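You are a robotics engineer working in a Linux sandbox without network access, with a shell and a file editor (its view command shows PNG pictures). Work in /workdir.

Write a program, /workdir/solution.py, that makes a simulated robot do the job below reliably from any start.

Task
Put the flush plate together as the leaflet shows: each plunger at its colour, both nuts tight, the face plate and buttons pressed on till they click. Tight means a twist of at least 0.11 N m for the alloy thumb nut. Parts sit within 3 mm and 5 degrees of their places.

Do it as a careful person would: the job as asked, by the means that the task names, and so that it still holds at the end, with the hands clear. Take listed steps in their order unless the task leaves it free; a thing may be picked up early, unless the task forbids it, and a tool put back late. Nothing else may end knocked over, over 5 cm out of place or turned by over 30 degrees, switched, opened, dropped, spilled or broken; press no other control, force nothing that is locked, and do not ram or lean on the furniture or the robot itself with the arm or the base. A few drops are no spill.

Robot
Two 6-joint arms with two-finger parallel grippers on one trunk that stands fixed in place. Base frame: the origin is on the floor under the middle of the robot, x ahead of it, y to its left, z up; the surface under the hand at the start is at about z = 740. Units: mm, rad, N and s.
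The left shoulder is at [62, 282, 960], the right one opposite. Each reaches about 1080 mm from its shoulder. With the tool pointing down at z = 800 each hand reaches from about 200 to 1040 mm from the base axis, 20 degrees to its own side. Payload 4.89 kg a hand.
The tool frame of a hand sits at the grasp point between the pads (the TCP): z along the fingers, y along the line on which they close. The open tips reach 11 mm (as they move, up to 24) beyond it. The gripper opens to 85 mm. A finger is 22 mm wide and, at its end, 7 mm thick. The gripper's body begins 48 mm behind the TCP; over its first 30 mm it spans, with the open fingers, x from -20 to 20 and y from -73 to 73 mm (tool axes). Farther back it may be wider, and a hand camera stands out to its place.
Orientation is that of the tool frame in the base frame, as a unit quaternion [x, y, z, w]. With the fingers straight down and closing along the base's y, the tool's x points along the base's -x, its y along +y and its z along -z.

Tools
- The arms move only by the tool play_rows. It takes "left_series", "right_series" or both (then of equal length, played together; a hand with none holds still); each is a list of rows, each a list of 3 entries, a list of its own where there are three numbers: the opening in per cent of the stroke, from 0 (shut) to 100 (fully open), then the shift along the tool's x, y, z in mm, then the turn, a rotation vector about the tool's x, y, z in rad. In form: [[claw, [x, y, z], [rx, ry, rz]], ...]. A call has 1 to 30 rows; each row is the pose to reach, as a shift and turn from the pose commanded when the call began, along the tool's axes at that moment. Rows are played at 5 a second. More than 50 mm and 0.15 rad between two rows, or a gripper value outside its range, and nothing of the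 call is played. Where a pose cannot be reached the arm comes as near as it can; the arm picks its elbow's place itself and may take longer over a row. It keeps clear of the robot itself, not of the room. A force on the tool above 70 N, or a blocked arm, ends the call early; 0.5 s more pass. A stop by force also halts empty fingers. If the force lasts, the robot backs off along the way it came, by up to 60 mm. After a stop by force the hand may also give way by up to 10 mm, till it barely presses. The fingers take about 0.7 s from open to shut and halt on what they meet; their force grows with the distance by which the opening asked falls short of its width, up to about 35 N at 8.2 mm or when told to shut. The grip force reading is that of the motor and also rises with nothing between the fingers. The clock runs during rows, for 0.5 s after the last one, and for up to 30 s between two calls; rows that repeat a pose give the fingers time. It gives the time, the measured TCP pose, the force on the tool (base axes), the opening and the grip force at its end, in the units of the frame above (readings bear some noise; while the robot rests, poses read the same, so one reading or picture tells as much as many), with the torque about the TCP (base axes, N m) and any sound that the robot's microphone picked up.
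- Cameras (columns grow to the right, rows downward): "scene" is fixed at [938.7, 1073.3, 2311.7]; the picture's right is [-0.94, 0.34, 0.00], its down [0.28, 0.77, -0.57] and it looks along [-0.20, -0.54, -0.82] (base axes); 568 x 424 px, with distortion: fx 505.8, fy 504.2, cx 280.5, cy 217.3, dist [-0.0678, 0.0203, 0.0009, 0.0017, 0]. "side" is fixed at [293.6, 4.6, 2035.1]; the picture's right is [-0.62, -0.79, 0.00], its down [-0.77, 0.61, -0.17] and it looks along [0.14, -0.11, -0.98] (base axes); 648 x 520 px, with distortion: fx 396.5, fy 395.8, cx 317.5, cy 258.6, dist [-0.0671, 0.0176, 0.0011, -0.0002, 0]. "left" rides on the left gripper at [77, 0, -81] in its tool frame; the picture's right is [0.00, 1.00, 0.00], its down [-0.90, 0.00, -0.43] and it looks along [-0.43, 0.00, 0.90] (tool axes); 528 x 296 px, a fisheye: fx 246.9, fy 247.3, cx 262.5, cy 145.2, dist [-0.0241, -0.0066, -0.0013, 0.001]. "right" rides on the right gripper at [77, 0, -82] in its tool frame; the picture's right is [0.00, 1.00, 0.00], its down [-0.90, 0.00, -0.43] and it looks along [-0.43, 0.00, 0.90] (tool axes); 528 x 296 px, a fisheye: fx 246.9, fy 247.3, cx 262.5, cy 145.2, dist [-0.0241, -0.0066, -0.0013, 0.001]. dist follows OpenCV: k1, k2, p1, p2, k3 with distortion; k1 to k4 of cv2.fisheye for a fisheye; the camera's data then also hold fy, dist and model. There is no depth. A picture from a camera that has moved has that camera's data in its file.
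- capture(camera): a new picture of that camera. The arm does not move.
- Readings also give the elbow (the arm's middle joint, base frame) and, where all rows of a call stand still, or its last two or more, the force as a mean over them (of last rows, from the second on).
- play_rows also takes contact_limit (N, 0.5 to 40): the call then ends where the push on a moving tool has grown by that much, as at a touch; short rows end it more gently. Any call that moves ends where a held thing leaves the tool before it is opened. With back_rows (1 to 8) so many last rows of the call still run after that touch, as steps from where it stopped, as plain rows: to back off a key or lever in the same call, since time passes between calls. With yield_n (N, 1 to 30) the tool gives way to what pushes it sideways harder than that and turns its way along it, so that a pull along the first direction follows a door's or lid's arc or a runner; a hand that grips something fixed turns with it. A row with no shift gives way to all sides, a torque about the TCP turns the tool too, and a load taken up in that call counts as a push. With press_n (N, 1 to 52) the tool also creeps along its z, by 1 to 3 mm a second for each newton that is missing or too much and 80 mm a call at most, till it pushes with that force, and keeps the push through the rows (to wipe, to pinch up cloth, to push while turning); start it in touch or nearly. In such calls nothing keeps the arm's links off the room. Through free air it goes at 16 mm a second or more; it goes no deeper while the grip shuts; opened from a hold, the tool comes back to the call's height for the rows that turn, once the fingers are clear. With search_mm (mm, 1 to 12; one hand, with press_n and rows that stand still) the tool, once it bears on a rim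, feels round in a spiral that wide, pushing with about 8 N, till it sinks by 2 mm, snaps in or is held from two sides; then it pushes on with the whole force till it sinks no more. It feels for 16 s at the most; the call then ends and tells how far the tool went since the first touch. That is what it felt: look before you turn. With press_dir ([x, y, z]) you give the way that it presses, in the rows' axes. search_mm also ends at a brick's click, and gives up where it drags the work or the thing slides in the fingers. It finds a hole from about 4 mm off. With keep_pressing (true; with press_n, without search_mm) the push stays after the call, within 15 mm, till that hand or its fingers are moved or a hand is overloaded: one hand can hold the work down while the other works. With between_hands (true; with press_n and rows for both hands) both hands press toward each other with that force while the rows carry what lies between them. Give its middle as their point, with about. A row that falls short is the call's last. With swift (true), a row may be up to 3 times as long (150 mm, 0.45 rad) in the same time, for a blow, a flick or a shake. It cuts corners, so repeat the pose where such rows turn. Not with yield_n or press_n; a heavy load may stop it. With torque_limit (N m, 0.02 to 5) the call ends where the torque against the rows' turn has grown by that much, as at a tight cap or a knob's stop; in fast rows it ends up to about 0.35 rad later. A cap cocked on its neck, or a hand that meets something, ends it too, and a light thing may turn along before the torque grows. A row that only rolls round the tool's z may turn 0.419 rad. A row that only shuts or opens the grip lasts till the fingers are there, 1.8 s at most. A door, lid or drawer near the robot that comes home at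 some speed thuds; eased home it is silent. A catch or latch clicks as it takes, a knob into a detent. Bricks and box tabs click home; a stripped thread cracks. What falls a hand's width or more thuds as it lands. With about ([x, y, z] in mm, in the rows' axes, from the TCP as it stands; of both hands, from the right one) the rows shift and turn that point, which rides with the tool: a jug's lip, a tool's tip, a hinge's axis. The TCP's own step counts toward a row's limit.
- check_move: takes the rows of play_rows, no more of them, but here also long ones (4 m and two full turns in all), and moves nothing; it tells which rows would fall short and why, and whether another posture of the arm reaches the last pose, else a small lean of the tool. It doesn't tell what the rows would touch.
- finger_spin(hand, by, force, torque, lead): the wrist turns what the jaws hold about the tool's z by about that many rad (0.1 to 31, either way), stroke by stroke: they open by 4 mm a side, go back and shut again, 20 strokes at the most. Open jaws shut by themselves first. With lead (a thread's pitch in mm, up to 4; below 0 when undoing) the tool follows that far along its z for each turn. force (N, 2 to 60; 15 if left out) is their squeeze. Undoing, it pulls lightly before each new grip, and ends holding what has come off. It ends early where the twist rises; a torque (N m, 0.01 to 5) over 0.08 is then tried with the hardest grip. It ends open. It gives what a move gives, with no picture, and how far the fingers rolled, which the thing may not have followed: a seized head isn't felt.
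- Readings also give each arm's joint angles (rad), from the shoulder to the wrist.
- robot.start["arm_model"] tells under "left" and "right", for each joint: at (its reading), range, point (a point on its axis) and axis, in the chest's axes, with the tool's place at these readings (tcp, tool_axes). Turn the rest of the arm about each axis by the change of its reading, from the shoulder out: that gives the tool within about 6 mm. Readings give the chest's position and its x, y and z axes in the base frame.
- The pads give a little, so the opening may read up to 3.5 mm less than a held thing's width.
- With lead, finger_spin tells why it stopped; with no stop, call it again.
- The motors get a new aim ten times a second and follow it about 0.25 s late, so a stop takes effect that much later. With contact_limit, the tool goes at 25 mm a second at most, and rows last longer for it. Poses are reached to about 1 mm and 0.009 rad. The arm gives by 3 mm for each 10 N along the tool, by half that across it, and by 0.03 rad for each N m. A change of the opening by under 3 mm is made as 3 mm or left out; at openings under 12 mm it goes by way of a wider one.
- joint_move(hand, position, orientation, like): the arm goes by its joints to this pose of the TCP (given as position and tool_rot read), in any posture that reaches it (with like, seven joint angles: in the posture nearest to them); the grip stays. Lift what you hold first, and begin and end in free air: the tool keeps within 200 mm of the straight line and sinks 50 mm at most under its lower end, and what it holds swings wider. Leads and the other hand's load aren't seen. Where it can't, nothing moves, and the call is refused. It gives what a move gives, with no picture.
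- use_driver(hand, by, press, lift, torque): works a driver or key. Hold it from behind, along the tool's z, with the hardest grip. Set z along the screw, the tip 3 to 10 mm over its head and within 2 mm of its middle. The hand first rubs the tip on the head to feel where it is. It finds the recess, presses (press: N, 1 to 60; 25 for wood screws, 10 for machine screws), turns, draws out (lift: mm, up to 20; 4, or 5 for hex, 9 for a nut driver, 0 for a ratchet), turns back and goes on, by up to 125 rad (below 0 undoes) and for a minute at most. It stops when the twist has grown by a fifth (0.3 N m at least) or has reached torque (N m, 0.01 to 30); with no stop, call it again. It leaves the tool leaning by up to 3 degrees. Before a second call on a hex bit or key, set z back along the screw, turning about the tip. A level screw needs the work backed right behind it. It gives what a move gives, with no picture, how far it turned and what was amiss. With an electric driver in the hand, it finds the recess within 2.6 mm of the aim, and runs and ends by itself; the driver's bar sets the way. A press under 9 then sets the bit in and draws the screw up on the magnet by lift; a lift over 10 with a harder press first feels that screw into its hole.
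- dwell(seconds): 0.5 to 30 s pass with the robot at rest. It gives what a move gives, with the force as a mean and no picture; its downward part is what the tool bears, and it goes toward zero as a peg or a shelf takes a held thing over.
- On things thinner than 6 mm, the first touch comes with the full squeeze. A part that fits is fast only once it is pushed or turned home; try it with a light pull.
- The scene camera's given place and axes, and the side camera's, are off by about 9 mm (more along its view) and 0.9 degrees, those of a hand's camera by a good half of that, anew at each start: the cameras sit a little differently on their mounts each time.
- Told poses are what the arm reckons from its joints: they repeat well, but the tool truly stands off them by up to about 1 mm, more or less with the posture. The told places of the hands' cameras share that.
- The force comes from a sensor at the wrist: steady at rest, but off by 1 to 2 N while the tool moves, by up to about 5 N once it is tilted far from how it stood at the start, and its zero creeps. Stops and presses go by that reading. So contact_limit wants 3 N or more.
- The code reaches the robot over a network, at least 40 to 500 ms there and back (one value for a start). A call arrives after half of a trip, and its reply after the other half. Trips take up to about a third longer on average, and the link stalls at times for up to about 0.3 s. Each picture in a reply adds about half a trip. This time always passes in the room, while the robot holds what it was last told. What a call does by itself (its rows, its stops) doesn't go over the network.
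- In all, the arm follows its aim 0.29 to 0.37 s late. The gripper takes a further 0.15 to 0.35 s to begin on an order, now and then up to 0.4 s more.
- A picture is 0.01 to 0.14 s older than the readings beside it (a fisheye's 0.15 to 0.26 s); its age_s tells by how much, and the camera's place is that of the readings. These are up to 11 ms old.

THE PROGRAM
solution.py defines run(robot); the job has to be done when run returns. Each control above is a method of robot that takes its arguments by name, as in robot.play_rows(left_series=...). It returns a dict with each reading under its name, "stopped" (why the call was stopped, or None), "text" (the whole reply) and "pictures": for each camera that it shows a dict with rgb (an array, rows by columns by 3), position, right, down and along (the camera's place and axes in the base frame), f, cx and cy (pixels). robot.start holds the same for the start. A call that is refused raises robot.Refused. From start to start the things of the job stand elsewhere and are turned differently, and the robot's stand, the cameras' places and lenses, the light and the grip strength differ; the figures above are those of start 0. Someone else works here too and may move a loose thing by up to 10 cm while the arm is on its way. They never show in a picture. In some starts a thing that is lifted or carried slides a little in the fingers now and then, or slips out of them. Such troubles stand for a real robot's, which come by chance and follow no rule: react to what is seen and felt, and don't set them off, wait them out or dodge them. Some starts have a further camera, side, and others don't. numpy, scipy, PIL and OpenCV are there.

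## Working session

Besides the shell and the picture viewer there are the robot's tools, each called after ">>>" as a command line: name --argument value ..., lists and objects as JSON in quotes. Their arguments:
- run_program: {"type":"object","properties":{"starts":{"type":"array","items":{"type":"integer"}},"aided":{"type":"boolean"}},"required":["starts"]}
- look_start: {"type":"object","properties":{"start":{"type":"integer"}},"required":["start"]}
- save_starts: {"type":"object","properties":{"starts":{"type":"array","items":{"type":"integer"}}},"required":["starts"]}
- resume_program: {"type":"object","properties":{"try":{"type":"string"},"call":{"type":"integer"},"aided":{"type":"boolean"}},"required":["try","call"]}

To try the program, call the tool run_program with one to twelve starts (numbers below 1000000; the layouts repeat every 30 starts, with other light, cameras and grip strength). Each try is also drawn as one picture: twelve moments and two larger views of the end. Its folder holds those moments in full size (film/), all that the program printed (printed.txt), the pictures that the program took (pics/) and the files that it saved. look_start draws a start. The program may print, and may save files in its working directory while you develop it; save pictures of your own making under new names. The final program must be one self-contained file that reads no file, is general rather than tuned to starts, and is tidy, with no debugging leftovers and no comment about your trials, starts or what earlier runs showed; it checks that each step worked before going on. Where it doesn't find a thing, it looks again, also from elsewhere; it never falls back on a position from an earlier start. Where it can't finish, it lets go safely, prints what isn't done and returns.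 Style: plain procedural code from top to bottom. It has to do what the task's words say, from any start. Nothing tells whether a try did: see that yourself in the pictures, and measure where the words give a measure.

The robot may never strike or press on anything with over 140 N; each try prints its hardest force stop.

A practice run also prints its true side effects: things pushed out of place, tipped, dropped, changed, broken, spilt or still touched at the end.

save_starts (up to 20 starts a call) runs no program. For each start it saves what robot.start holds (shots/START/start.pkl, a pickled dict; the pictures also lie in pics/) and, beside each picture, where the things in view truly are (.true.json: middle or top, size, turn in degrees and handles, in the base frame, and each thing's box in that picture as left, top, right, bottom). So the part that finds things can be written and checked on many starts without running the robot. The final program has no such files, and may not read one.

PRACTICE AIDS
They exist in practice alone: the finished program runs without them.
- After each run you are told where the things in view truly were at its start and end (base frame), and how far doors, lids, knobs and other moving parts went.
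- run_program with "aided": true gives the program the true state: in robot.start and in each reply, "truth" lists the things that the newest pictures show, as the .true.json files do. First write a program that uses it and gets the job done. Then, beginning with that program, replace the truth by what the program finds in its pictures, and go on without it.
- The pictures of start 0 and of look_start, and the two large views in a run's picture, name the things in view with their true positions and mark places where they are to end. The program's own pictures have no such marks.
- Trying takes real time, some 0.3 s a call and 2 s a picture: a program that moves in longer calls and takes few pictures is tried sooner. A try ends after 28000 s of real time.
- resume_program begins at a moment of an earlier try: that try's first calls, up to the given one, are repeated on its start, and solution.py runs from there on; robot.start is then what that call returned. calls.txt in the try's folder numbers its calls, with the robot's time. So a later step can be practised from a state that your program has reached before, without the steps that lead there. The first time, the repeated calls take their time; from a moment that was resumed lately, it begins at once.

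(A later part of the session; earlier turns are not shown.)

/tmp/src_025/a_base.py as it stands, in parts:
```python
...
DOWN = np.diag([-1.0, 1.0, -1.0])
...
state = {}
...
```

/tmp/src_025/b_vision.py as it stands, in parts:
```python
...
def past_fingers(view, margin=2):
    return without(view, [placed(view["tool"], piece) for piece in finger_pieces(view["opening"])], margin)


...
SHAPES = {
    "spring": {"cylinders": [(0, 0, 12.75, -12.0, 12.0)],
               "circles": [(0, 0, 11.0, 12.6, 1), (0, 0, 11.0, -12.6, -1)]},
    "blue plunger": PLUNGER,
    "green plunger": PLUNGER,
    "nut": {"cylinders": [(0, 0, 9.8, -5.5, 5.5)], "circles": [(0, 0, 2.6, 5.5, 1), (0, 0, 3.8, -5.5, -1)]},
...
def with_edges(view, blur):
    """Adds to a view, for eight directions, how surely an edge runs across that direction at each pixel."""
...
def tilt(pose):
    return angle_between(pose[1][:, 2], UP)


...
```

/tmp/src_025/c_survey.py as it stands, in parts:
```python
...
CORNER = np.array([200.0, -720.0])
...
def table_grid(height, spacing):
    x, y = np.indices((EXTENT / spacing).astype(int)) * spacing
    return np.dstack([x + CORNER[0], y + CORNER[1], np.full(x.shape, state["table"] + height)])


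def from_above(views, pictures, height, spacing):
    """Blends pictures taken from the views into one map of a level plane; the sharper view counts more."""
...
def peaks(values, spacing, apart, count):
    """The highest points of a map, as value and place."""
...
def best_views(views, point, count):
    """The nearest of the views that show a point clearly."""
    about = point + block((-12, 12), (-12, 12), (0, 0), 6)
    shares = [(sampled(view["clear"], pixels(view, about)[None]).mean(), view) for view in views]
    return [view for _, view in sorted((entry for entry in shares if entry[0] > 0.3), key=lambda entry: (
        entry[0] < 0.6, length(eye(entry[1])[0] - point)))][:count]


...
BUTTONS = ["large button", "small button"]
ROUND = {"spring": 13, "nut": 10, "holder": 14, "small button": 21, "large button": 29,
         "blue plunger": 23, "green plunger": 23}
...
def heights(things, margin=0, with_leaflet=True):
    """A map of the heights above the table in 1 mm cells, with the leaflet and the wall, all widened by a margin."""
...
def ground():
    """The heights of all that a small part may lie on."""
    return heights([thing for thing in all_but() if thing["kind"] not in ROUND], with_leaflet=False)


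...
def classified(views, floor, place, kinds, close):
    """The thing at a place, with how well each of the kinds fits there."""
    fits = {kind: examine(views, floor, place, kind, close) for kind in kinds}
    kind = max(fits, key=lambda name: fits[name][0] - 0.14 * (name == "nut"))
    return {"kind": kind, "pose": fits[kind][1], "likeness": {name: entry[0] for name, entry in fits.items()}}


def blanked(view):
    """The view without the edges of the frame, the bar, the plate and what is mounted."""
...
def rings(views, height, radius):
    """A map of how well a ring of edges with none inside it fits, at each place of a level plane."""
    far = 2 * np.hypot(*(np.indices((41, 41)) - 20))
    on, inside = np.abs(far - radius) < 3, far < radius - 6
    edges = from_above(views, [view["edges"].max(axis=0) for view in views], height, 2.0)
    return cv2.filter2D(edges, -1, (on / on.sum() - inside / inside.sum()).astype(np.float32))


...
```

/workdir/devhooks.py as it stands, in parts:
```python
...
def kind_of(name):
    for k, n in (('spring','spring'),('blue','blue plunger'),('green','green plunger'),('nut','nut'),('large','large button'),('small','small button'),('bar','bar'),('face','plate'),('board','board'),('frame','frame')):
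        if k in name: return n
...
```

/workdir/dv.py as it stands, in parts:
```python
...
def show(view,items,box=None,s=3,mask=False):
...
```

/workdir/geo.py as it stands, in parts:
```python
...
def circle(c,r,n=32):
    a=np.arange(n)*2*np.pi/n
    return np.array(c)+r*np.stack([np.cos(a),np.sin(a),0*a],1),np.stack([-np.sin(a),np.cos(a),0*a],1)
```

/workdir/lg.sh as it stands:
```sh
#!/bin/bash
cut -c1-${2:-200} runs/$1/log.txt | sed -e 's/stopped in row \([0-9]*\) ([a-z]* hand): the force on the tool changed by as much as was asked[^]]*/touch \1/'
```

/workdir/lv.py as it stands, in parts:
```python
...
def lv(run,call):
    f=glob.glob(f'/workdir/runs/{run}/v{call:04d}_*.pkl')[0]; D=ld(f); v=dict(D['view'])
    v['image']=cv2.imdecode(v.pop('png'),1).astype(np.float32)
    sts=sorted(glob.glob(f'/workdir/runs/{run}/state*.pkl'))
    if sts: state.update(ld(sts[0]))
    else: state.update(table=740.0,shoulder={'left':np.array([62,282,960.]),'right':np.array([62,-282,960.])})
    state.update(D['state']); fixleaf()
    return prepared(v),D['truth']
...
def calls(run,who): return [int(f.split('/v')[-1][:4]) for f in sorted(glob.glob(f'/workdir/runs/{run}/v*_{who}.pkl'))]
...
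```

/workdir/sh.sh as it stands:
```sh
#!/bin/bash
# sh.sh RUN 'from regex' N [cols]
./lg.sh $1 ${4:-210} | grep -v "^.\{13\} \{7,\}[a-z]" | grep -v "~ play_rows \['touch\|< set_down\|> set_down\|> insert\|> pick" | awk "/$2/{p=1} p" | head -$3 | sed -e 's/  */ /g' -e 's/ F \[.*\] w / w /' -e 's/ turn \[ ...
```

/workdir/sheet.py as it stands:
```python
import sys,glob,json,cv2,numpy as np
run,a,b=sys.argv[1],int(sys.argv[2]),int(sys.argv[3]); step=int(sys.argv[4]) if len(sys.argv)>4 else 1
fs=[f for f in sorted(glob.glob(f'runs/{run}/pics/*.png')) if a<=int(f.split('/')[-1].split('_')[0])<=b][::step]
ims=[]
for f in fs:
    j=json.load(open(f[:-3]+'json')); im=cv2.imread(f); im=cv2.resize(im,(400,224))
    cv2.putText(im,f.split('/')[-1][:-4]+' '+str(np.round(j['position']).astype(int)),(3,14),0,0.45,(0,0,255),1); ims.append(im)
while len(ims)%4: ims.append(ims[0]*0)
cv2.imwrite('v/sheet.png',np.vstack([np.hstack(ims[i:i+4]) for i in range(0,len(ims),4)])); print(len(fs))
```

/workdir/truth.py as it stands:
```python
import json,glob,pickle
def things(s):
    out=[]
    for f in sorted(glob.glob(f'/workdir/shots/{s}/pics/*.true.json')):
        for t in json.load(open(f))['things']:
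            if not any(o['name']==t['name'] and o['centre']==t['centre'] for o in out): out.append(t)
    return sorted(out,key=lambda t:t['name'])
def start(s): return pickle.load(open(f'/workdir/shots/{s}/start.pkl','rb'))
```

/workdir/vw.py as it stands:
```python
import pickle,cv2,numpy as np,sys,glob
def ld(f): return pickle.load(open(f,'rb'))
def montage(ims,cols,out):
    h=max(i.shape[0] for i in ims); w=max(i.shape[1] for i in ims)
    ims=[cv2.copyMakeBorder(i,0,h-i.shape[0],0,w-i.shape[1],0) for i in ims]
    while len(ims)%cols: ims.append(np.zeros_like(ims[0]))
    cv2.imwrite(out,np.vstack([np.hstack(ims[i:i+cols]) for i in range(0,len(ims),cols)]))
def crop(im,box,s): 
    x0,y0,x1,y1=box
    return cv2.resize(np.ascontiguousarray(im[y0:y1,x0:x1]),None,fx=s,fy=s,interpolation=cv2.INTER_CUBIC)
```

View /workdir/runs/025_start304/film.png

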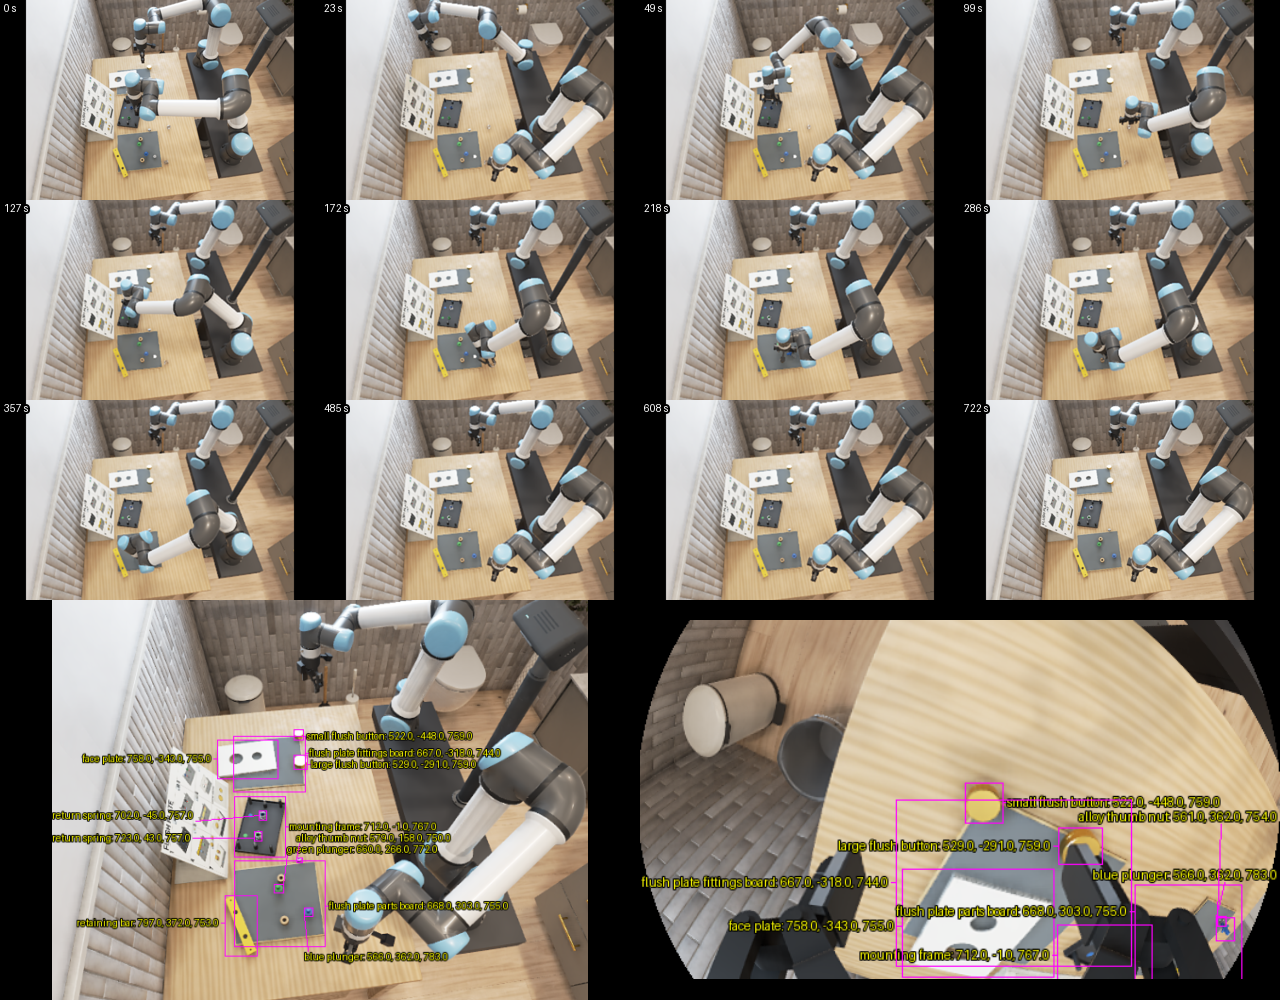

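View /workdir/v/sheet.png

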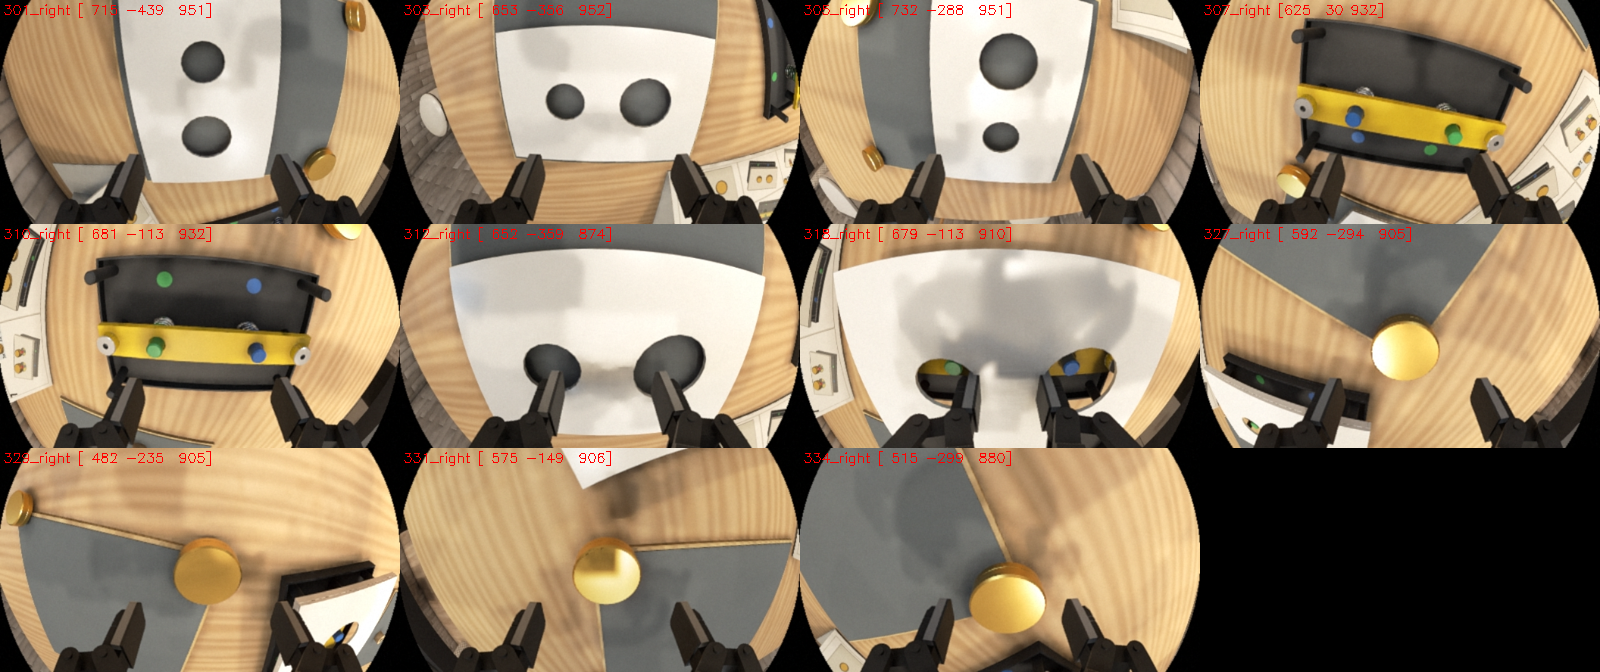

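>>> run_program --starts '[303,304]' --aided true

```text
start 303: the program ran to its end; ended at 1186 s after 412 calls; force stops 0; side effects: none; picture: runs/026_start303/film.png
truly, at the start (base frame, mm): mounting frame middle [656.0, -39.0, 767.0], turned 15.0 degrees; retaining bar middle [806.0, 285.0, 753.0], turned 6.0 degrees; return spring middle [535.0, 244.0, 753.0], turned 21.0 degrees; blue plunger middle [729.0, 451.0, 763.0], turned -48.0 degrees; return spring middle [609.0, 308.0, 762.0], turned -113.0 degrees; green plunger middle [657.0, 238.0, 772.0], turned -98.0 degrees; face plate middle [728.0, -364.0, 755.0], turned -97.0 degrees; alloy thumb nut middle [596.0, 449.0, 749.0], turned 178.0 degrees; large flush button middle [558.0, -224.0, 759.0], turned 74.0 degrees; alloy thumb nut middle [570.0, 161.0, 750.0], turned -32.0 degrees; small flush button middle [510.0, -453.0, 758.0], turned 133.0 degrees; flush plate fittings board middle [678.0, -358.0, 744.0], turned -97.0 degrees; flush plate parts board middle [718.0, 303.0, 755.0], turned -90.0 degrees
truly, at the end (base frame, mm): mounting frame middle [657.0, -40.0, 767.0], turned 14.0 degrees; retaining bar middle [657.0, -40.0, 779.0], turned 14.0 degrees; return spring middle [701.0, -30.0, 757.0], turned 13.0 degrees; blue plunger middle [614.0, -51.0, 773.0], turned -49.0 degrees; return spring middle [614.0, -51.0, 757.0], turned -98.0 degrees; green plunger middle [701.0, -29.0, 773.0], turned -84.0 degrees; face plate middle [657.0, -40.0, 793.0], turned 14.0 degrees; alloy thumb nut middle [746.0, -18.0, 788.0], turned -149.0 degrees; large flush button middle [614.0, -51.0, 798.0], turned 58.0 degrees; alloy thumb nut middle [567.0, -62.0, 788.0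], turned 86.0 degrees; small flush button middle [701.0, -29.0, 798.0], turned -61.0 degrees; flush plate fittings board middle [679.0, -358.0, 744.0], turned -97.0 degrees; flush plate parts board middle [718.0, 303.0, 755.0], turned -90.0 degrees
clock 1185.8 calls 412 pictures 131 mounted 10 sd spring,sd nut,sd nut,travel,lost nut,SEARCH,sd nut,sd small

start 304: the program ran to its end; ended at 1249 s after 421 calls; force stops 0; side effects: none; picture: runs/026_start304/film.png
truly, at the start (base frame, mm): mounting frame middle [712.0, -1.0, 767.0], turned 76.0 degrees; retaining bar middle [797.0, 372.0, 753.0], turned 110.0 degrees; return spring middle [491.0, 408.0, 753.0], turned 96.0 degrees; blue plunger middle [618.0, 340.0, 772.0], turned -13.0 degrees; return spring middle [435.0, 153.0, 753.0], turned -125.0 degrees; green plunger middle [660.0, 266.0, 772.0], turned 178.0 degrees; face plate middle [758.0, -343.0, 755.0], turned -177.0 degrees; alloy thumb nut middle [562.0, 361.0, 754.0], turned 116.0 degrees; large flush button middle [529.0, -291.0, 759.0], turned 161.0 degrees; alloy thumb nut middle [579.0, 158.0, 750.0], turned 20.0 degrees; small flush button middle [522.0, -448.0, 759.0], turned 53.0 degrees; flush plate fittings board middle [667.0, -318.0, 744.0], turned -91.0 degrees; flush plate parts board middle [668.0, 303.0, 755.0], turned -90.0 degrees; flush plate leaflet middle [936.0, -12.0, 873.0], turned -90.0 degrees
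truly, at the end (base frame, mm): mounting frame middle [714.0, 2.0, 767.0], turned 75.0 degrees; retaining bar middle [714.0, 2.0, 779.0], turned 75.0 degrees; return spring middle [726.0, 46.0, 757.0], turned -11.0 degrees; blue plunger middle [703.0, -41.0, 773.0], turned -117.0 degrees; return spring middle [702.0, -41.0, 757.0], turned 147.0 degrees; green plunger middle [726.0, 46.0, 773.0], turned 75.0 degrees; face plate middle [714.0, 2.0, 793.0], turned 75.0 degrees; alloy thumb nut middle [690.0, -87.0, 788.0], turned -28.0 degrees; large flush button middle [703.0, -41.0, 798.0], turned -119.0 degrees; alloy thumb nut middle [737.0, 91.0, 788.0], turned -45.0 degrees; small flush button middle [570.0, -477.0, 750.0], turned 78.0 degrees; flush plate fittings board middle [667.0, -318.0, 744.0], turned -91.0 degrees; flush plate parts board middle [668.0, 303.0, 755.0], turned -90.0 degrees
Not done: small button
clock 1248.6 calls 421 pictures 145 mounted 9 sd spring,sd nut,sd nut,sd small,travel,lost small,SEARCH,SEARCH
```

```bash
cd /workdir && ./sh.sh 026_start304 'install ..small' 90 190
```

```text
 948.7 c288 > install ('small button', array([45., 0., 58.]))
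 958.4 c294 < like_underside 0.00 
 958.4 c294 < like_underside -0.25 
 958.4 c294 < inspect small button [ 522.7 -448.7 758.5] tilt 5.2 yaw -0.1 {'large button': 0.17, 'small button': 0.57} [est-true [ 0.7 -0.7 -0.5] tilt 6 yaw 53] 
 958.4 c294 < best_plan 1 price 1.07 lean 0 end -5 width 41.6 take 58 direct None 
 967.3 c297 < lower gap 0.1 off [-0.05, -0.0] w 58.3 
 971.4 c299 < pick True w 41.3 support 0.54 shift [0.12, -0.09, 0.13] turn [-0.0, 0.0, 0.0] 
 971.4 c300 ~ play_rows ['stopped in row 7 (right hand): the held thing left the tool; the commanded pose is now the measured one'] {}
 973.8 c300 < travel FAILED False right goal [ 466.4 -486.1 785.7] tilt 174.8 yaw 108.4 at [ 468.5 -486.3 860.4] tilt 174.9 yaw 108.3 
 973.8 c300 < lose small button 
 975.7 c301 > came_to_its_seat 
 988.1 c304 < lower gap -6.5 off [0.56, -0.4] w 0.0 
 989.6 c305 < came_to_its_seat False 
 989.6 c305 > survey None
 1022.6 c323 < fix_frame True support 0.59 shift [-0.25, -0.55, 0.0] turn [0.0, 0.0, -0.18] [714.3 1.7 740. ] tilt 0.0 yaw 75.2 [est-true [ 0.3 -0.3 0. ] tilt 0 yaw 75] 
 1022.6 c323 < take_stock leaflet [836. 0.] cpu 7
 1022.6 c323 > search_near None
 1039.7 c329 < search_near small button [ 526.9 -441.6 767.6] tilt 89.0 yaw -1.0 {'small button': 0.25} [est-true [-43.1 35.4 17.6] tilt 180 yaw 78] cpu 9
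 1056.7 c335 < like_underside 0.00 
 1056.7 c335 < like_underside -0.36 
 1056.7 c335 < inspect small button [ 540.8 -435.8 759.7] tilt 80.3 yaw -0.5 {'large button': 0.17, 'small button': 0.23} [est-true [-29.2 41.2 9.7] tilt 180 yaw 78] 
 1056.7 c335 > survey None
 1091.2 c353 < fix_frame True support 0.60 shift [-0.07, -0.38, 0.0] turn [0.0, 0.0, 0.32] [714.6 1.5 740. ] tilt 0.0 yaw 75.5 [est-true [ 0.6 -0.5 0. ] tilt 0 yaw 75] 
 1091.2 c353 < take_stock leaflet [836. 0.] cpu 7
 1091.2 c353 > survey None
 1128.3 c371 < fix_frame True support 0.59 shift [-0.0, -0.01, 0.0] turn [0.0, 0.0, -0.07] [714.6 1.5 740. ] tilt 0.0 yaw 75.5 [est-true [ 0.6 -0.5 0. ] tilt 0 yaw 75] 
 1128.3 c371 < take_stock leaflet [836. 0.] cpu 12
 1128.3 c371 > search_near None
 1150.4 c377 < search_near small button [ 525.6 -460.7 765.8] tilt 91.6 yaw -1.2 {'small button': 0.25} [est-true [-44.4 16.3 15.8] tilt 180 yaw 78] cpu 7
 1165.5 c383 < like_underside -0.29 
 1165.5 c383 < like_underside -0.27 
 1165.5 c383 < inspect small button [ 537.1 -457. 763.7] tilt 89.2 yaw 179.7 {'large button': 0.15, 'small button': 0.19} [est-true [-32.9 20. 13.7] tilt 180 yaw 78] 
 1165.5 c383 > survey None
 1198.9 c402 < fix_frame True support 0.58 shift [-0.04, 0.68, 0.0] turn [0.0, 0.0, -0.23] [713.9 1.6 740. ] tilt 0.0 yaw 75.2 [est-true [-0.1 -0.4 0. ] tilt 0 yaw 75] 
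 1198.9 c402 < take_stock leaflet [836. 0.] cpu 8
 1198.9 c402 > survey None
 1236.9 c420 < fix_frame True support 0.59 shift [0.56, -0.68, 0.0] turn [0.0, 0.0, 0.33] [714.7 2. 740. ] tilt 0.0 yaw 75.6 [est-true [0.7 0. 0. ] tilt 0 yaw 75] 
 1236.9 c420 < take_stock leaflet [836. 0.] cpu 9
 1236.9 c420 < install False cpu 66
```

```bash
cd /workdir && ls runs/025_start304/pics | grep png | tr '\n' ' ' | sed 's/.png//g' | cut -c1-1500; python3 sheet.py 025_start304 95 175
```

```text
000_left 000_right 000_scene 000_side 004_left 006_left 009_left 011_left 015_right 018_right 020_right 023_right 026_right 028_right 031_right 033_right 036_right 038_right 042_left 045_left 047_left 050_left 052_left 055_left 058_left 060_left 063_left 066_left 072_left 077_left 080_left 082_left 084_left 087_left 089_left 091_left 094_left 105_left 107_left 109_left 112_left 118_left 122_left 125_left 127_left 129_left 132_left 134_left 136_left 138_left 142_right 144_right 146_right 148_right 152_left 154_left 156_left 159_left 169_left 171_left 173_left 176_left 186_left 188_left 190_left 192_left 202_left 205_left 207_left 209_left 211_left 213_left 215_left 219_right 221_right 223_right 225_right 229_left 231_left 233_left 235_left 237_left 239_left 242_left 245_right 247_right 249_right 251_right 255_left 257_left 259_left 261_left 263_left 265_left 267_left 271_right 273_right 275_right 277_right 281_left 283_left 285_left 287_left 289_left 291_left 293_left 297_right 299_right 301_right 303_right 307_left 309_left 311_left 313_left 315_left 317_left 319_left 322_right 325_right 327_right 329_right 332_left 334_left 336_left 339_left 341_left 343_left 345_left 348_right 350_right 352_right 354_right 
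24
```

```bash
cd /workdir && python3 sheet.py 025_start304 122 217
```

```text
31
```

View /workdir/v/sheet.png

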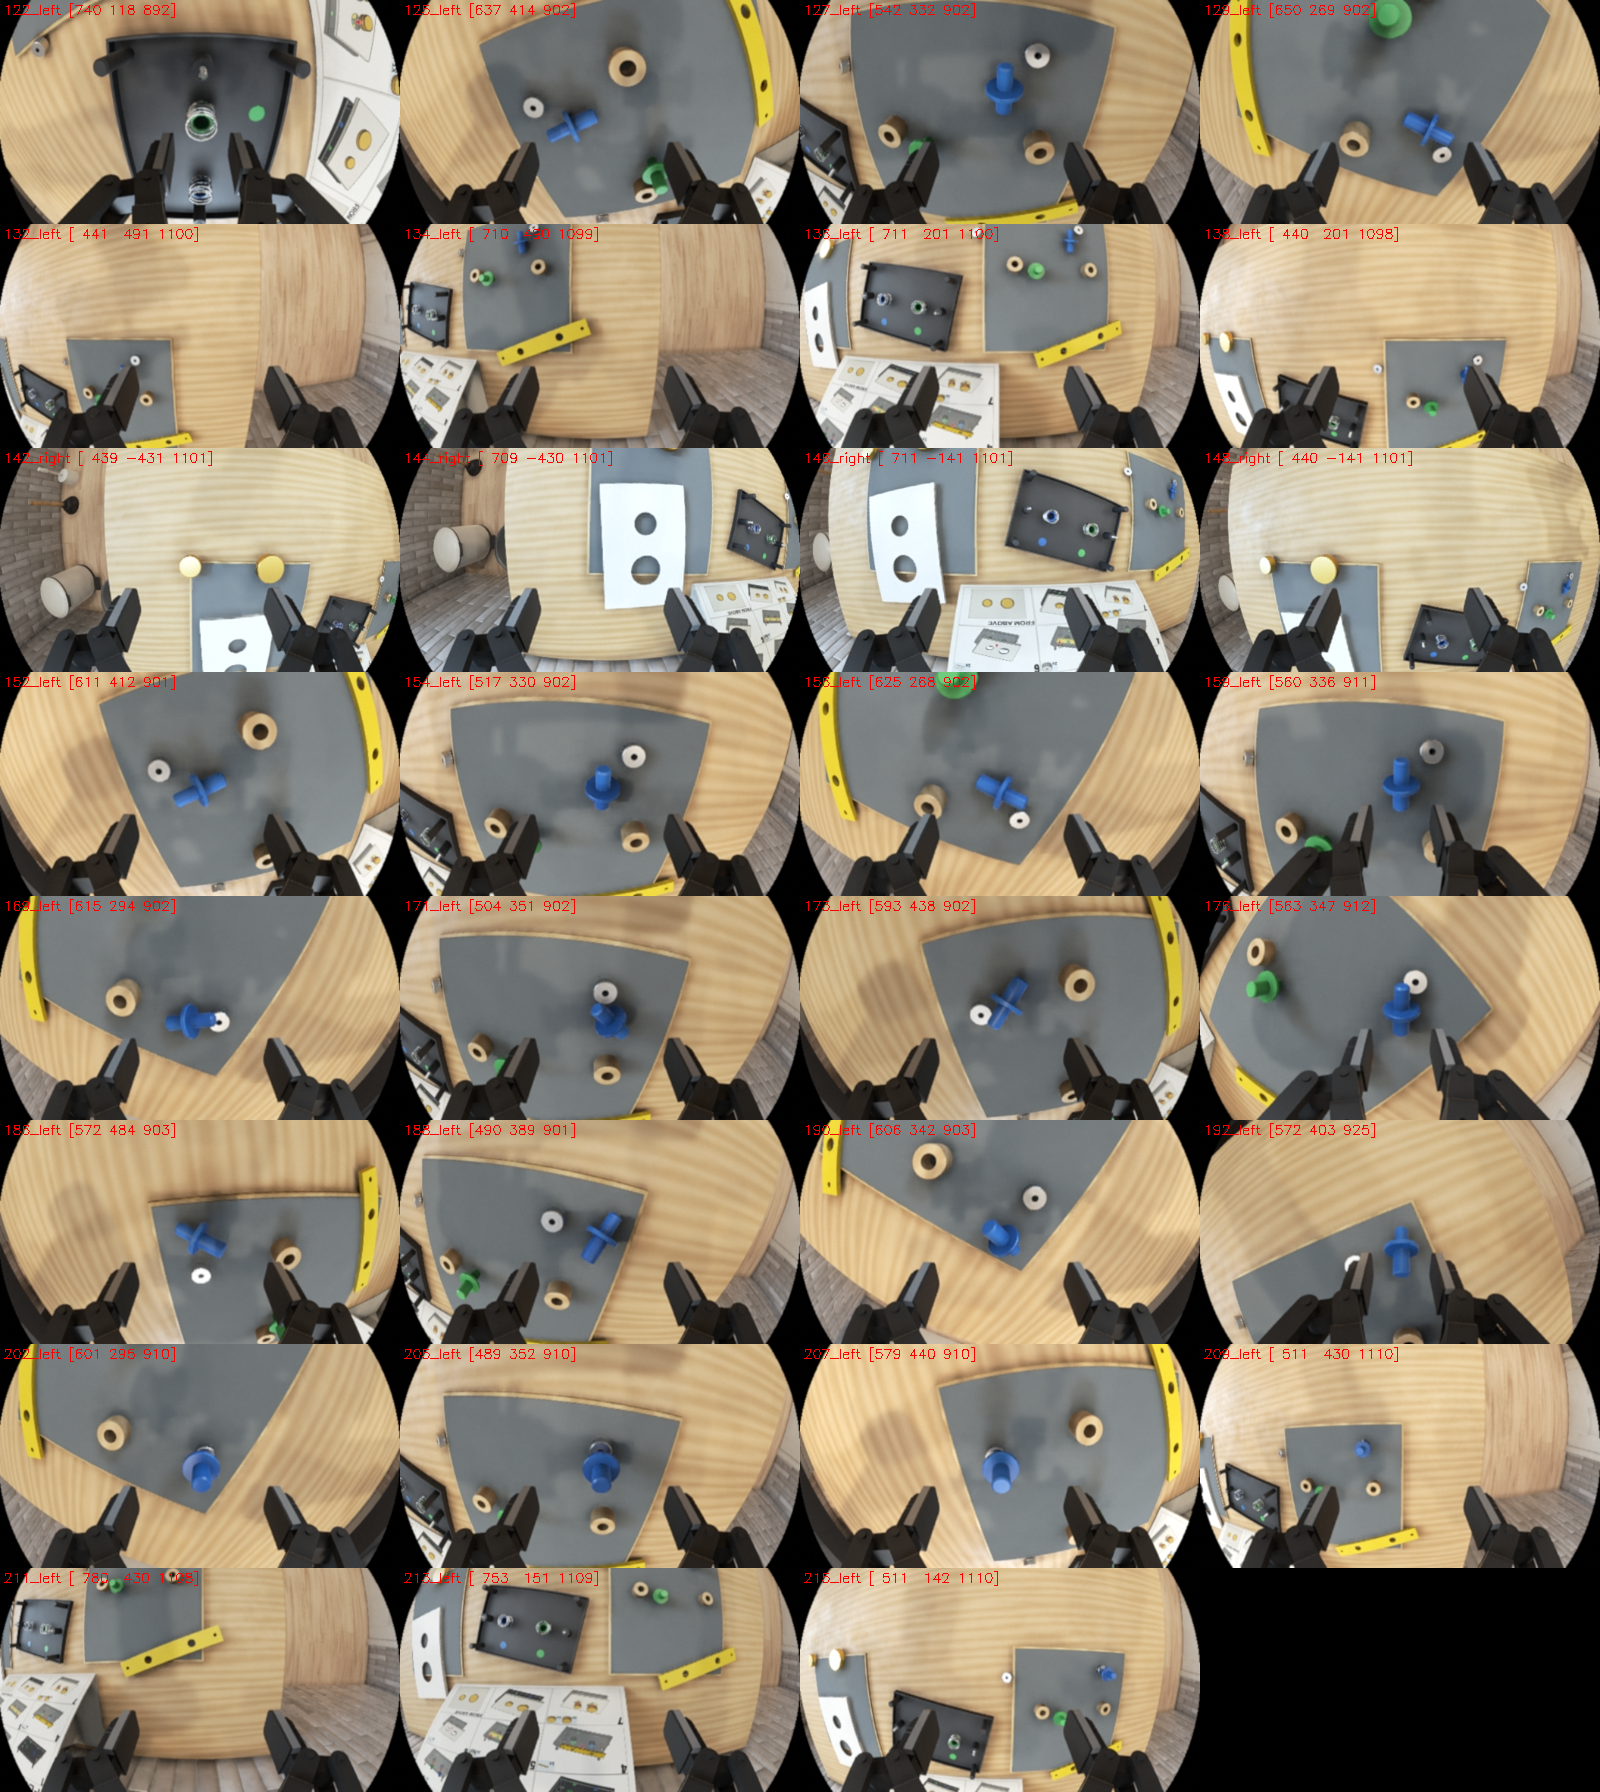

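```bash
cd /workdir && cat dv.py; cat lv.py; ls runs/026_start304 | grep -E 'v03[0-9][0-9]' | tr '\n' ' '; ls runs/026_start304/pics | grep png | tail -62 | head -24 | tr '\n' ' '
```

```text
import glob,pickle,time,sys
from vw import *
for f in sorted(glob.glob('/workdir/src/[a-y]_*.py')): exec(compile(open(f).read(),f,'exec'))
np.set_printoptions(precision=2,suppress=True,linewidth=200)
def load(s):
    D=ld(glob.glob(f'/workdir/runs/*_start{s}/data.pkl')[-1])
    for k,v in D.items():
        if isinstance(v,list) and k!='truth':
            D[k]=[prepared({**x,'image':x['image'].astype(np.float32)}) for x in v]
    state.update(table=740.0,mount=dict(D['mount']),shoulder={'left':np.array([60,420,960.]),'right':np.array([60,-420,960.])})
    return D
def tpose(t,dz=0): return np.array(t['centre'],float)+[0,0,dz],yawed(np.radians(t['yaw']))
def show(view,items,box=None,s=3,mask=False):
    im=np.clip(view['image'][...,::-1],0,255).astype(np.uint8).copy()
    if mask: im[view['clear']==0]=im[view['clear']==0]//2+np.array([0,0,90],np.uint8)
    if box is None: box=(0,0,528,296)
    elif np.isscalar(box):
        c=np.clip(pixels(view,items[0][1][0]),box,[528-box,296-box]).astype(int); box=(c[0]-box,c[1]-box,c[0]+box,c[1]+box)
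    im=crop(im,box,s)
    for shape,pose in items:
        for p in drawn(view,shape,pose)[1]:
            q=(p-box[:2]+0.5)*s-0.5
            cv2.circle(im,(int(q[0]*16),int(q[1]*16)),12,(255,0,255),-1,cv2.LINE_AA,4)
    return im
def calibrated(s):
    D=load(s); t=D['truth'][0]
    for h in SIDE:
        pose=tpose(t,-27); V=D['cal_'+h]
        for reaches in ((14,12,9,6),(4,3),(2,1.5,1.5)):
            pose=fit([past_fingers(v,8 if reaches[0]>10 else 2) for v in V],SHAPES['frame'],pose,[10,10,3,0,0,0.05],reaches,calibrate=True)
        D['frame_'+h]=pose
    return D
def kind_of(name):
    for k,n in (('spring','spring'),('blue','blue plunger'),('green','green plunger'),('nut','nut'),('large','large button'),('small','small button'),('bar','bar'),('face','plate'),('board','board'),('frame','frame')):
        if k in name: return n
def tilt_of(pose): return np.degrees(angle_between(pose[1][:,2],UP))
import truth as TR
def start_views(s):
    st=TR.start(s); out={}
    class Rb: start=st
    begin(Rb)
    for h in SIDE:
        p=st['pictures'][h]
        out[h]=prepared({"hand":h,"image":p["rgb"].astype(np.float32),"told":camera_axes(p),"tool":measured(h),"opening":85,"dist":np.array(p["dist"]),"focal":np.array([p["f"],p["fy"]]),"middle":np.array([p["cx"],p["cy"]])})
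    return out
from dv import *
def lv(run,call):
    f=glob.glob(f'/workdir/runs/{run}/v{call:04d}_*.pkl')[0]; D=ld(f); v=dict(D['view'])
    v['image']=cv2.imdecode(v.pop('png'),1).astype(np.float32)
    sts=sorted(glob.glob(f'/workdir/runs/{run}/state*.pkl'))
    if sts: state.update(ld(sts[0]))
    else: state.update(table=740.0,shoulder={'left':np.array([62,282,960.]),'right':np.array([62,-282,960.])})
    state.update(D['state']); fixleaf()
    return prepared(v),D['truth']
def fixleaf():
    l=state.get('leaflet')
    if l is not None and len(l)==3: state['leaflet']=np.array([l[0]-4,(l[1]+l[2])/2])
def calls(run,who): return [int(f.split('/v')[-1][:4]) for f in sorted(glob.glob(f'/workdir/runs/{run}/v*_{who}.pkl'))]
def at_pose(hand,pose,w=85):
    state['reading']={hand+'_position':pose[0],hand+'_tool_rot':Rotation.from_matrix(pose[1]).as_quat(),hand+'_width':w,'clock':0}
v0308_views_from_above.pkl v0310_views_from_above.pkl v0312_views_from_above.pkl v0314_views_from_above.pkl v0317_views_from_above.pkl v0319_views_from_above.pkl v0321_views_from_above.pkl v0323_views_from_above.pkl v0325_close_views.pkl v0327_close_views.pkl v0329_close_views.pkl v0331_close_views.pkl v0333_close_views.pkl v0335_close_views.pkl v0338_views_from_above.pkl v0340_views_from_above.pkl v0342_views_from_above.pkl v0344_views_from_above.pkl v0347_views_from_above.pkl v0349_views_from_above.pkl v0351_views_from_above.pkl v0353_views_from_above.pkl v0356_views_from_above.pkl v0358_views_from_above.pkl v0360_views_from_above.pkl v0362_views_from_above.pkl v0365_views_from_above.pkl v0367_views_from_above.pkl v0369_views_from_above.pkl v0371_views_from_above.pkl v0373_close_views.pkl v0375_close_views.pkl v0377_close_views.pkl v0379_close_views.pkl v0381_close_views.pkl v0383_close_views.pkl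 v0387_views_from_above.pkl v0389_views_from_above.pkl v0391_views_from_above.pkl v0393_views_from_above.pkl v0396_views_from_above.pkl v0398_views_from_above.pkl 304_right.png 314_right.png 316_right.png 318_right.png 320_right.png 325_right.png 334_right.png 336_right.png 339_right.png 341_right.png 353_left.png 355_left.png 357_left.png 359_left.png 363_right.png 365_right.png 367_right.png 369_right.png 371_right.png 373_right.png 375_right.png 377_right.png 379_right.png 381_right.png 
```

```bash
cd /workdir && cat > t32.py <<'E'
from lv import *
run='026_start304'
V=[lv(run,c)[0] for c in (308,310,312,314,317,319,321,323)]
C=[lv(run,c)[0] for c in (325,327,329)]
pose=(np.array([570,-477,749.5]),DOWN)
ims=[show(v,[(SHAPES['small button'],pose)],60,3) for v in V[4:]+C]
ims=[cv2.resize(i,(360,360)) for i in ims]+[np.zeros((360,360,3),np.uint8)]
cv2.imwrite('v/a.png',np.vstack([np.hstack(ims[:4]),np.hstack(ims[4:])]))
_,T=lv(run,323)
views=[with_edges(blanked(past_fingers(v)),0.8) for v in V]
print([ (t['kind'],t['pose'][0]) for t in state['things']])
for kind in BUTTONS:
    for h in (19,23):
        r=rings(views,h,ROUND[kind]); print(kind,h,[(round(v,2),p) for v,p in peaks(r,2.0,18,6)])
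sh=best_views(views,pose[0],3)
t=classified(sh,ground(),pose[0][:2],BUTTONS,False); print(t['likeness'],t['pose'][0],tilt(t['pose']))
E
python3 t32.py
```

```text
[('board', array([666.42, 302.91, 740.  ])), ('board', array([ 668.34, -317.29,  740.  ])), ('holder', array([648.47, 376.45, 759.54])), ('holder', array([648.01, 226.56, 759.23])), ('spring', array([ 518.32, -420.67,  760.44])), ('spring', array([798.83, 420.43, 748.68])), ('spring', array([ 802.89, -346.09,  779.7 ])), ('holder', array([618.02, 339.65, 759.78])), ('holder', array([660.05, 265.59, 760.07]))]
large button 19 [(0.41, array([200., 738.])), (0.3, array([982., 122.])), (0.28, array([ 268., -580.])), (0.26, array([1002.,  174.])), (0.25, array([970.,  80.])), (0.25, array([ 782., -424.]))]
large button 23 [(0.3, array([978., 124.])), (0.28, array([ 270., -574.])), (0.26, array([1000.,  174.])), (0.25, array([968.,  82.])), (0.24, array([ 782., -424.])), (0.24, array([ 700., -650.]))]
small button 19 [(0.41, array([ 388., -714.])), (0.34, array([978., 136.])), (0.3, array([854., 180.])), (0.29, array([ 262., -588.])), (0.28, array([ 546., -688.])), (0.28, array([ 852., -148.]))]
small button 23 [(0.39, array([ 388., -710.])), (0.34, array([974., 136.])), (0.31, array([852., 180.])), (0.3, array([852.,  70.])), (0.3, array([ 264., -582.])), (0.29, array([ 546., -684.]))]
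{'large button': 0.3263072270168868, 'small button': 0.6611227089612858} [ 570.27 -477.14  750.95] 1.0000107852568552e-12
```

View /workdir/v/a.png

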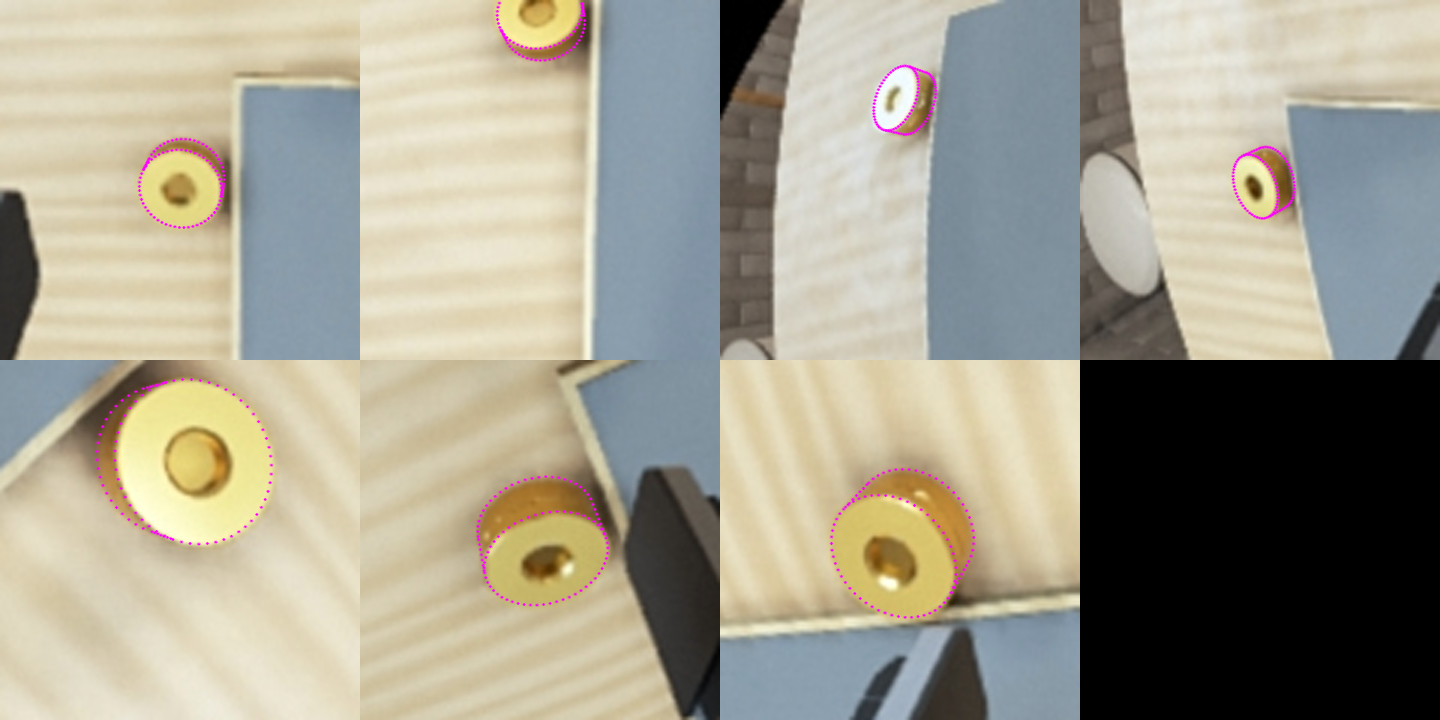

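```bash
cd /workdir && cat runs/*/log.txt | grep -o "heard[^']*" | sed 's/[0-9.]\+/N/g' | sort | uniq -c | sort -rn | head; python3 - <<'E'
import glob,re,collections
C=collections.Counter()
for f in glob.glob('/workdir/runs/*/log.txt'):
    cur=None;n=0;inner=''
    for l in open(f):
        m=re.search(r"> (install|mount) \('([a-z ]+)'",l)
        if m:
            if cur: C[(cur,n)]+=1
            cur=m.group(2);n=0
        if 'heard' in l and ('snap' in l or 'click' in l): n+=1
    if cur: C[(cur,n)]+=1
print(sorted(C.items()))
E
cat ed.py; ls runs | wc -l; du -sh runs; df -h /workdir | tail -1
```

```text
    136 heard: snap
     20 heard: thud
[(('bar', 0), 63), (('blue plunger', 0), 65), (('green plunger', 0), 64), (('large button', 0), 2), (('large button', 1), 46), (('nut', 0), 113), (('plate', 0), 4), (('plate', 1), 48), (('small button', 0), 3), (('small button', 1), 42), (('spring', 0), 131)]
def sub(f,a,b,n=1):
    s=open(f).read(); assert s.count(a)>=1,(f,a); assert n!=1 or s.count(a)==1,(f,a,s.count(a)); open(f,'w').write(s.replace(a,b))
def fn(f,name,text):
    """replace a top-level function"""
    import re
    s=open(f).read(); a=s.index('def '+name+'('); m=re.search(r'\n\n\n|\n*\Z',s[a:]); open(f,'w').write(s[:a]+text.strip('\n')+s[a+m.start():])
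A,B,C,D,E,F=['src/'+n for n in ('a_base.py','b_vision.py','c_survey.py','d_plan.py','e_moves.py','f_job.py')]
97
4.6G	runs
/dev/vda        252G  6.2G   75G   8% /
```

```bash
cd /workdir && cat inject.py
```

```text
_carry = carry
CH = {}
ATTEMPTS = 14
def chance(): return CH.setdefault("rng", np.random.default_rng(int(abs(state["frame"][0][0] * 1000)) % 100000))
def carry(hand, goal):
    rng = chance()
    kind = state["held"]["kind"]
    odds = {"bar": 0.4, "nut": 0.3, "plate": 0.4}.get(kind, 0.5 if kind in BUTTONS else 0.25)
    if sys._getframe(1).f_code.co_name == "insert" and CH.get("n", 0) < 3 + (kind in PRESSED) and kind not in CH and rng.random() < odds:
        CH["n"] = CH.get("n", 0) + 1; CH[kind] = 1
        mode = rng.random()
        if mode < 0.25: there = raised(goal, 4), 
        else:
            back = (measured(hand)[0] - goal[0]) * [1, 1, 0]
            r = min(length(back), 5 + (200 if kind == "plate" else 110) * rng.random() ** 1.3)
            there = within_reach(hand, at_height((goal[0] + r * unit(back), goal[1]), state["table"] + CARRY)),
        there = there[0][0], turn(rng.normal(0, 0.04 if kind not in ROUND else 0.15, 3)) @ there[0][1]
        _carry(hand, there)
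        if state["held"]:
            w = state["held"]["grasp"]["width"]; grip(hand, w + 7); grip(hand, 0)
            T = state["robot"].capture(camera=hand)
            LOG("INJECTED DROP", kind, "offset", np.round(there[0] - goal[0]), [(t["centre"], t["tilt"], np.round(placed(inverse(state["frame"]), t["centre"]))) for t in DEV["truth"] if kind_of(t["name"]) == kind])
            DEV["notes"].append("DROP")
        return holding(hand) and False
    return _carry(hand, goal)
_locate = locate
def locate(kind):
    thing = _locate(kind)
    if thing and kind in BUTTONS + ["nut"] and "flip" + kind not in CH and tilt(thing["pose"]) < 0.01:
        CH["flip" + kind] = 1
        if chance().random() < (0.6 if kind == "nut" else 0.12):
            thing.update(pose=compose(thing["pose"], (np.zeros(3), DOWN)), known=True); LOG("INJECTED FLIP"); DEV["notes"].append("FLIP")
    return thing
```

```bash
cd /workdir && cat > t33.py <<'E'
from lv import *
def surveys(run):
    cs=calls(run,'views_from_above'); return [cs[i:i+8] for i in range(0,len(cs)-7,8)]
def load_survey(run,cs):
    V=[];T={}
    for c in cs:
        v,t=lv(run,c); V.append(past_fingers(v))
        for x in t: T[(x['name'],tuple(np.round(np.array(x['centre'])/6)))]=x
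    return V,list(T.values())
if __name__=='__main__':
    n=0; out=[]
    for d in sorted(glob.glob('runs/*/log.txt')):
        run=d.split('/')[1]
        for cs in surveys(run)[1:]:
            T={}
            for c in cs:
                D=ld(glob.glob(f'runs/{run}/v{c:04d}_*.pkl')[0])
                if 'png' not in D['view']: break
                for x in D['truth']: T[(x['name'],tuple(np.round(np.array(x['centre'])/6)))]=x
            for x in T.values():
                k=kind_of(x['name'])
                if k in BUTTONS and x['tilt']>25: out.append((run,cs,k,x['centre'],x['tilt']))
    seen=set(); U=[]
    for o in out:
        key=(o[0],o[2],tuple(o[3]))
        if key not in seen: seen.add(key); U.append(o); print(o[0],o[1][0],*o[2:])
    pickle.dump(U,open('/tmp/odd.pkl','wb'))
E
time python3 t33.py
```

```text
026_start304 308 small button [570.0, -477.0, 750.0] 180
real	0m2.117s
user	0m1.517s
sys	0m0.293s
```

```bash
cd /workdir && cat > t34.py <<'E'
from t33 import *
def cornered(view, blur):
    return np.min([cv2.GaussianBlur(edges, (0, 0), blur) for edges in view["edges"]], axis=0)
rows=[]
for run,k in (('026_start304',1),('026_start303',0),('021_start249',1),('021_start262',0)):
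    cs=surveys(run)[k]; V,T=load_survey(run,cs)
    if state['leaflet'] is None:
        lv(run,calls(run,'close_views')[0])
    views=[with_edges(blanked(v),0.8) for v in V]
    m=cv2.GaussianBlur(from_above(views,[cornered(v,5) for v in views],14,2.0),(0,0),2)
    x, y, _ = np.moveaxis(table_grid(0, 2.0), 2, 0)
    open_table = (heights([])[::2, ::2] < 20) & (x < state["leaflet"][0] + 70) & (np.abs(y) < 640)
    open_table = cv2.erode(open_table.astype(np.uint8), np.ones((15, 15), np.uint8))
    im=cv2.cvtColor(np.clip(m*open_table*1200,0,255).astype(np.uint8),cv2.COLOR_GRAY2BGR)
    vals=[]
    g=(m*open_table)[::7,::7]
    for t in T:
        if kind_of(t['name']) in ROUND:
            c=((np.array(t['centre'][:2])-CORNER)/2).astype(int); cv2.circle(im,(int(c[1]),int(c[0])),16,(0,0,255),1)
            vals.append((kind_of(t['name']),round(float(m[c[0],c[1]]),3),int((g>m[c[0],c[1]]).sum())))
    print(run,vals); rows.append(im)
cv2.imwrite('v/a.png',np.vstack([np.hstack(rows[:2]),np.hstack(rows[2:])]))
E
time python3 t34.py
```

```text
026_start304 [('spring', 0.0, 4222), ('blue plunger', 0.0, 4224), ('spring', 0.0, 4224), ('green plunger', 0.0, 4222), ('nut', 0.0, 4203), ('large button', 0.0, 4224), ('nut', 0.0, 4209), ('small button', 0.072, 12)]
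026_start303 [('spring', 0.08, 14), ('blue plunger', 0.094, 5), ('spring', 0.101, 4), ('green plunger', 0.063, 36), ('nut', 0.069, 23), ('large button', 0.011, 1345), ('nut', 0.092, 5), ('small button', 0.014, 1138)]
021_start249 [('spring', 0.099, 4), ('blue plunger', 0.092, 6), ('spring', 0.102, 3), ('green plunger', 0.079, 16), ('nut', 0.118, 0), ('large button', 0.007, 1991), ('nut', 0.098, 4), ('small button', 0.019, 903)]
021_start262 [('spring', 0.073, 13), ('blue plunger', 0.077, 11), ('spring', 0.07, 15), ('green plunger', 0.062, 26), ('nut', 0.073, 13), ('large button', 0.006, 1790), ('nut', 0.078, 11), ('small button', 0.024, 635)]
real	0m3.978s
user	0m3.949s
sys	0m0.276s
```

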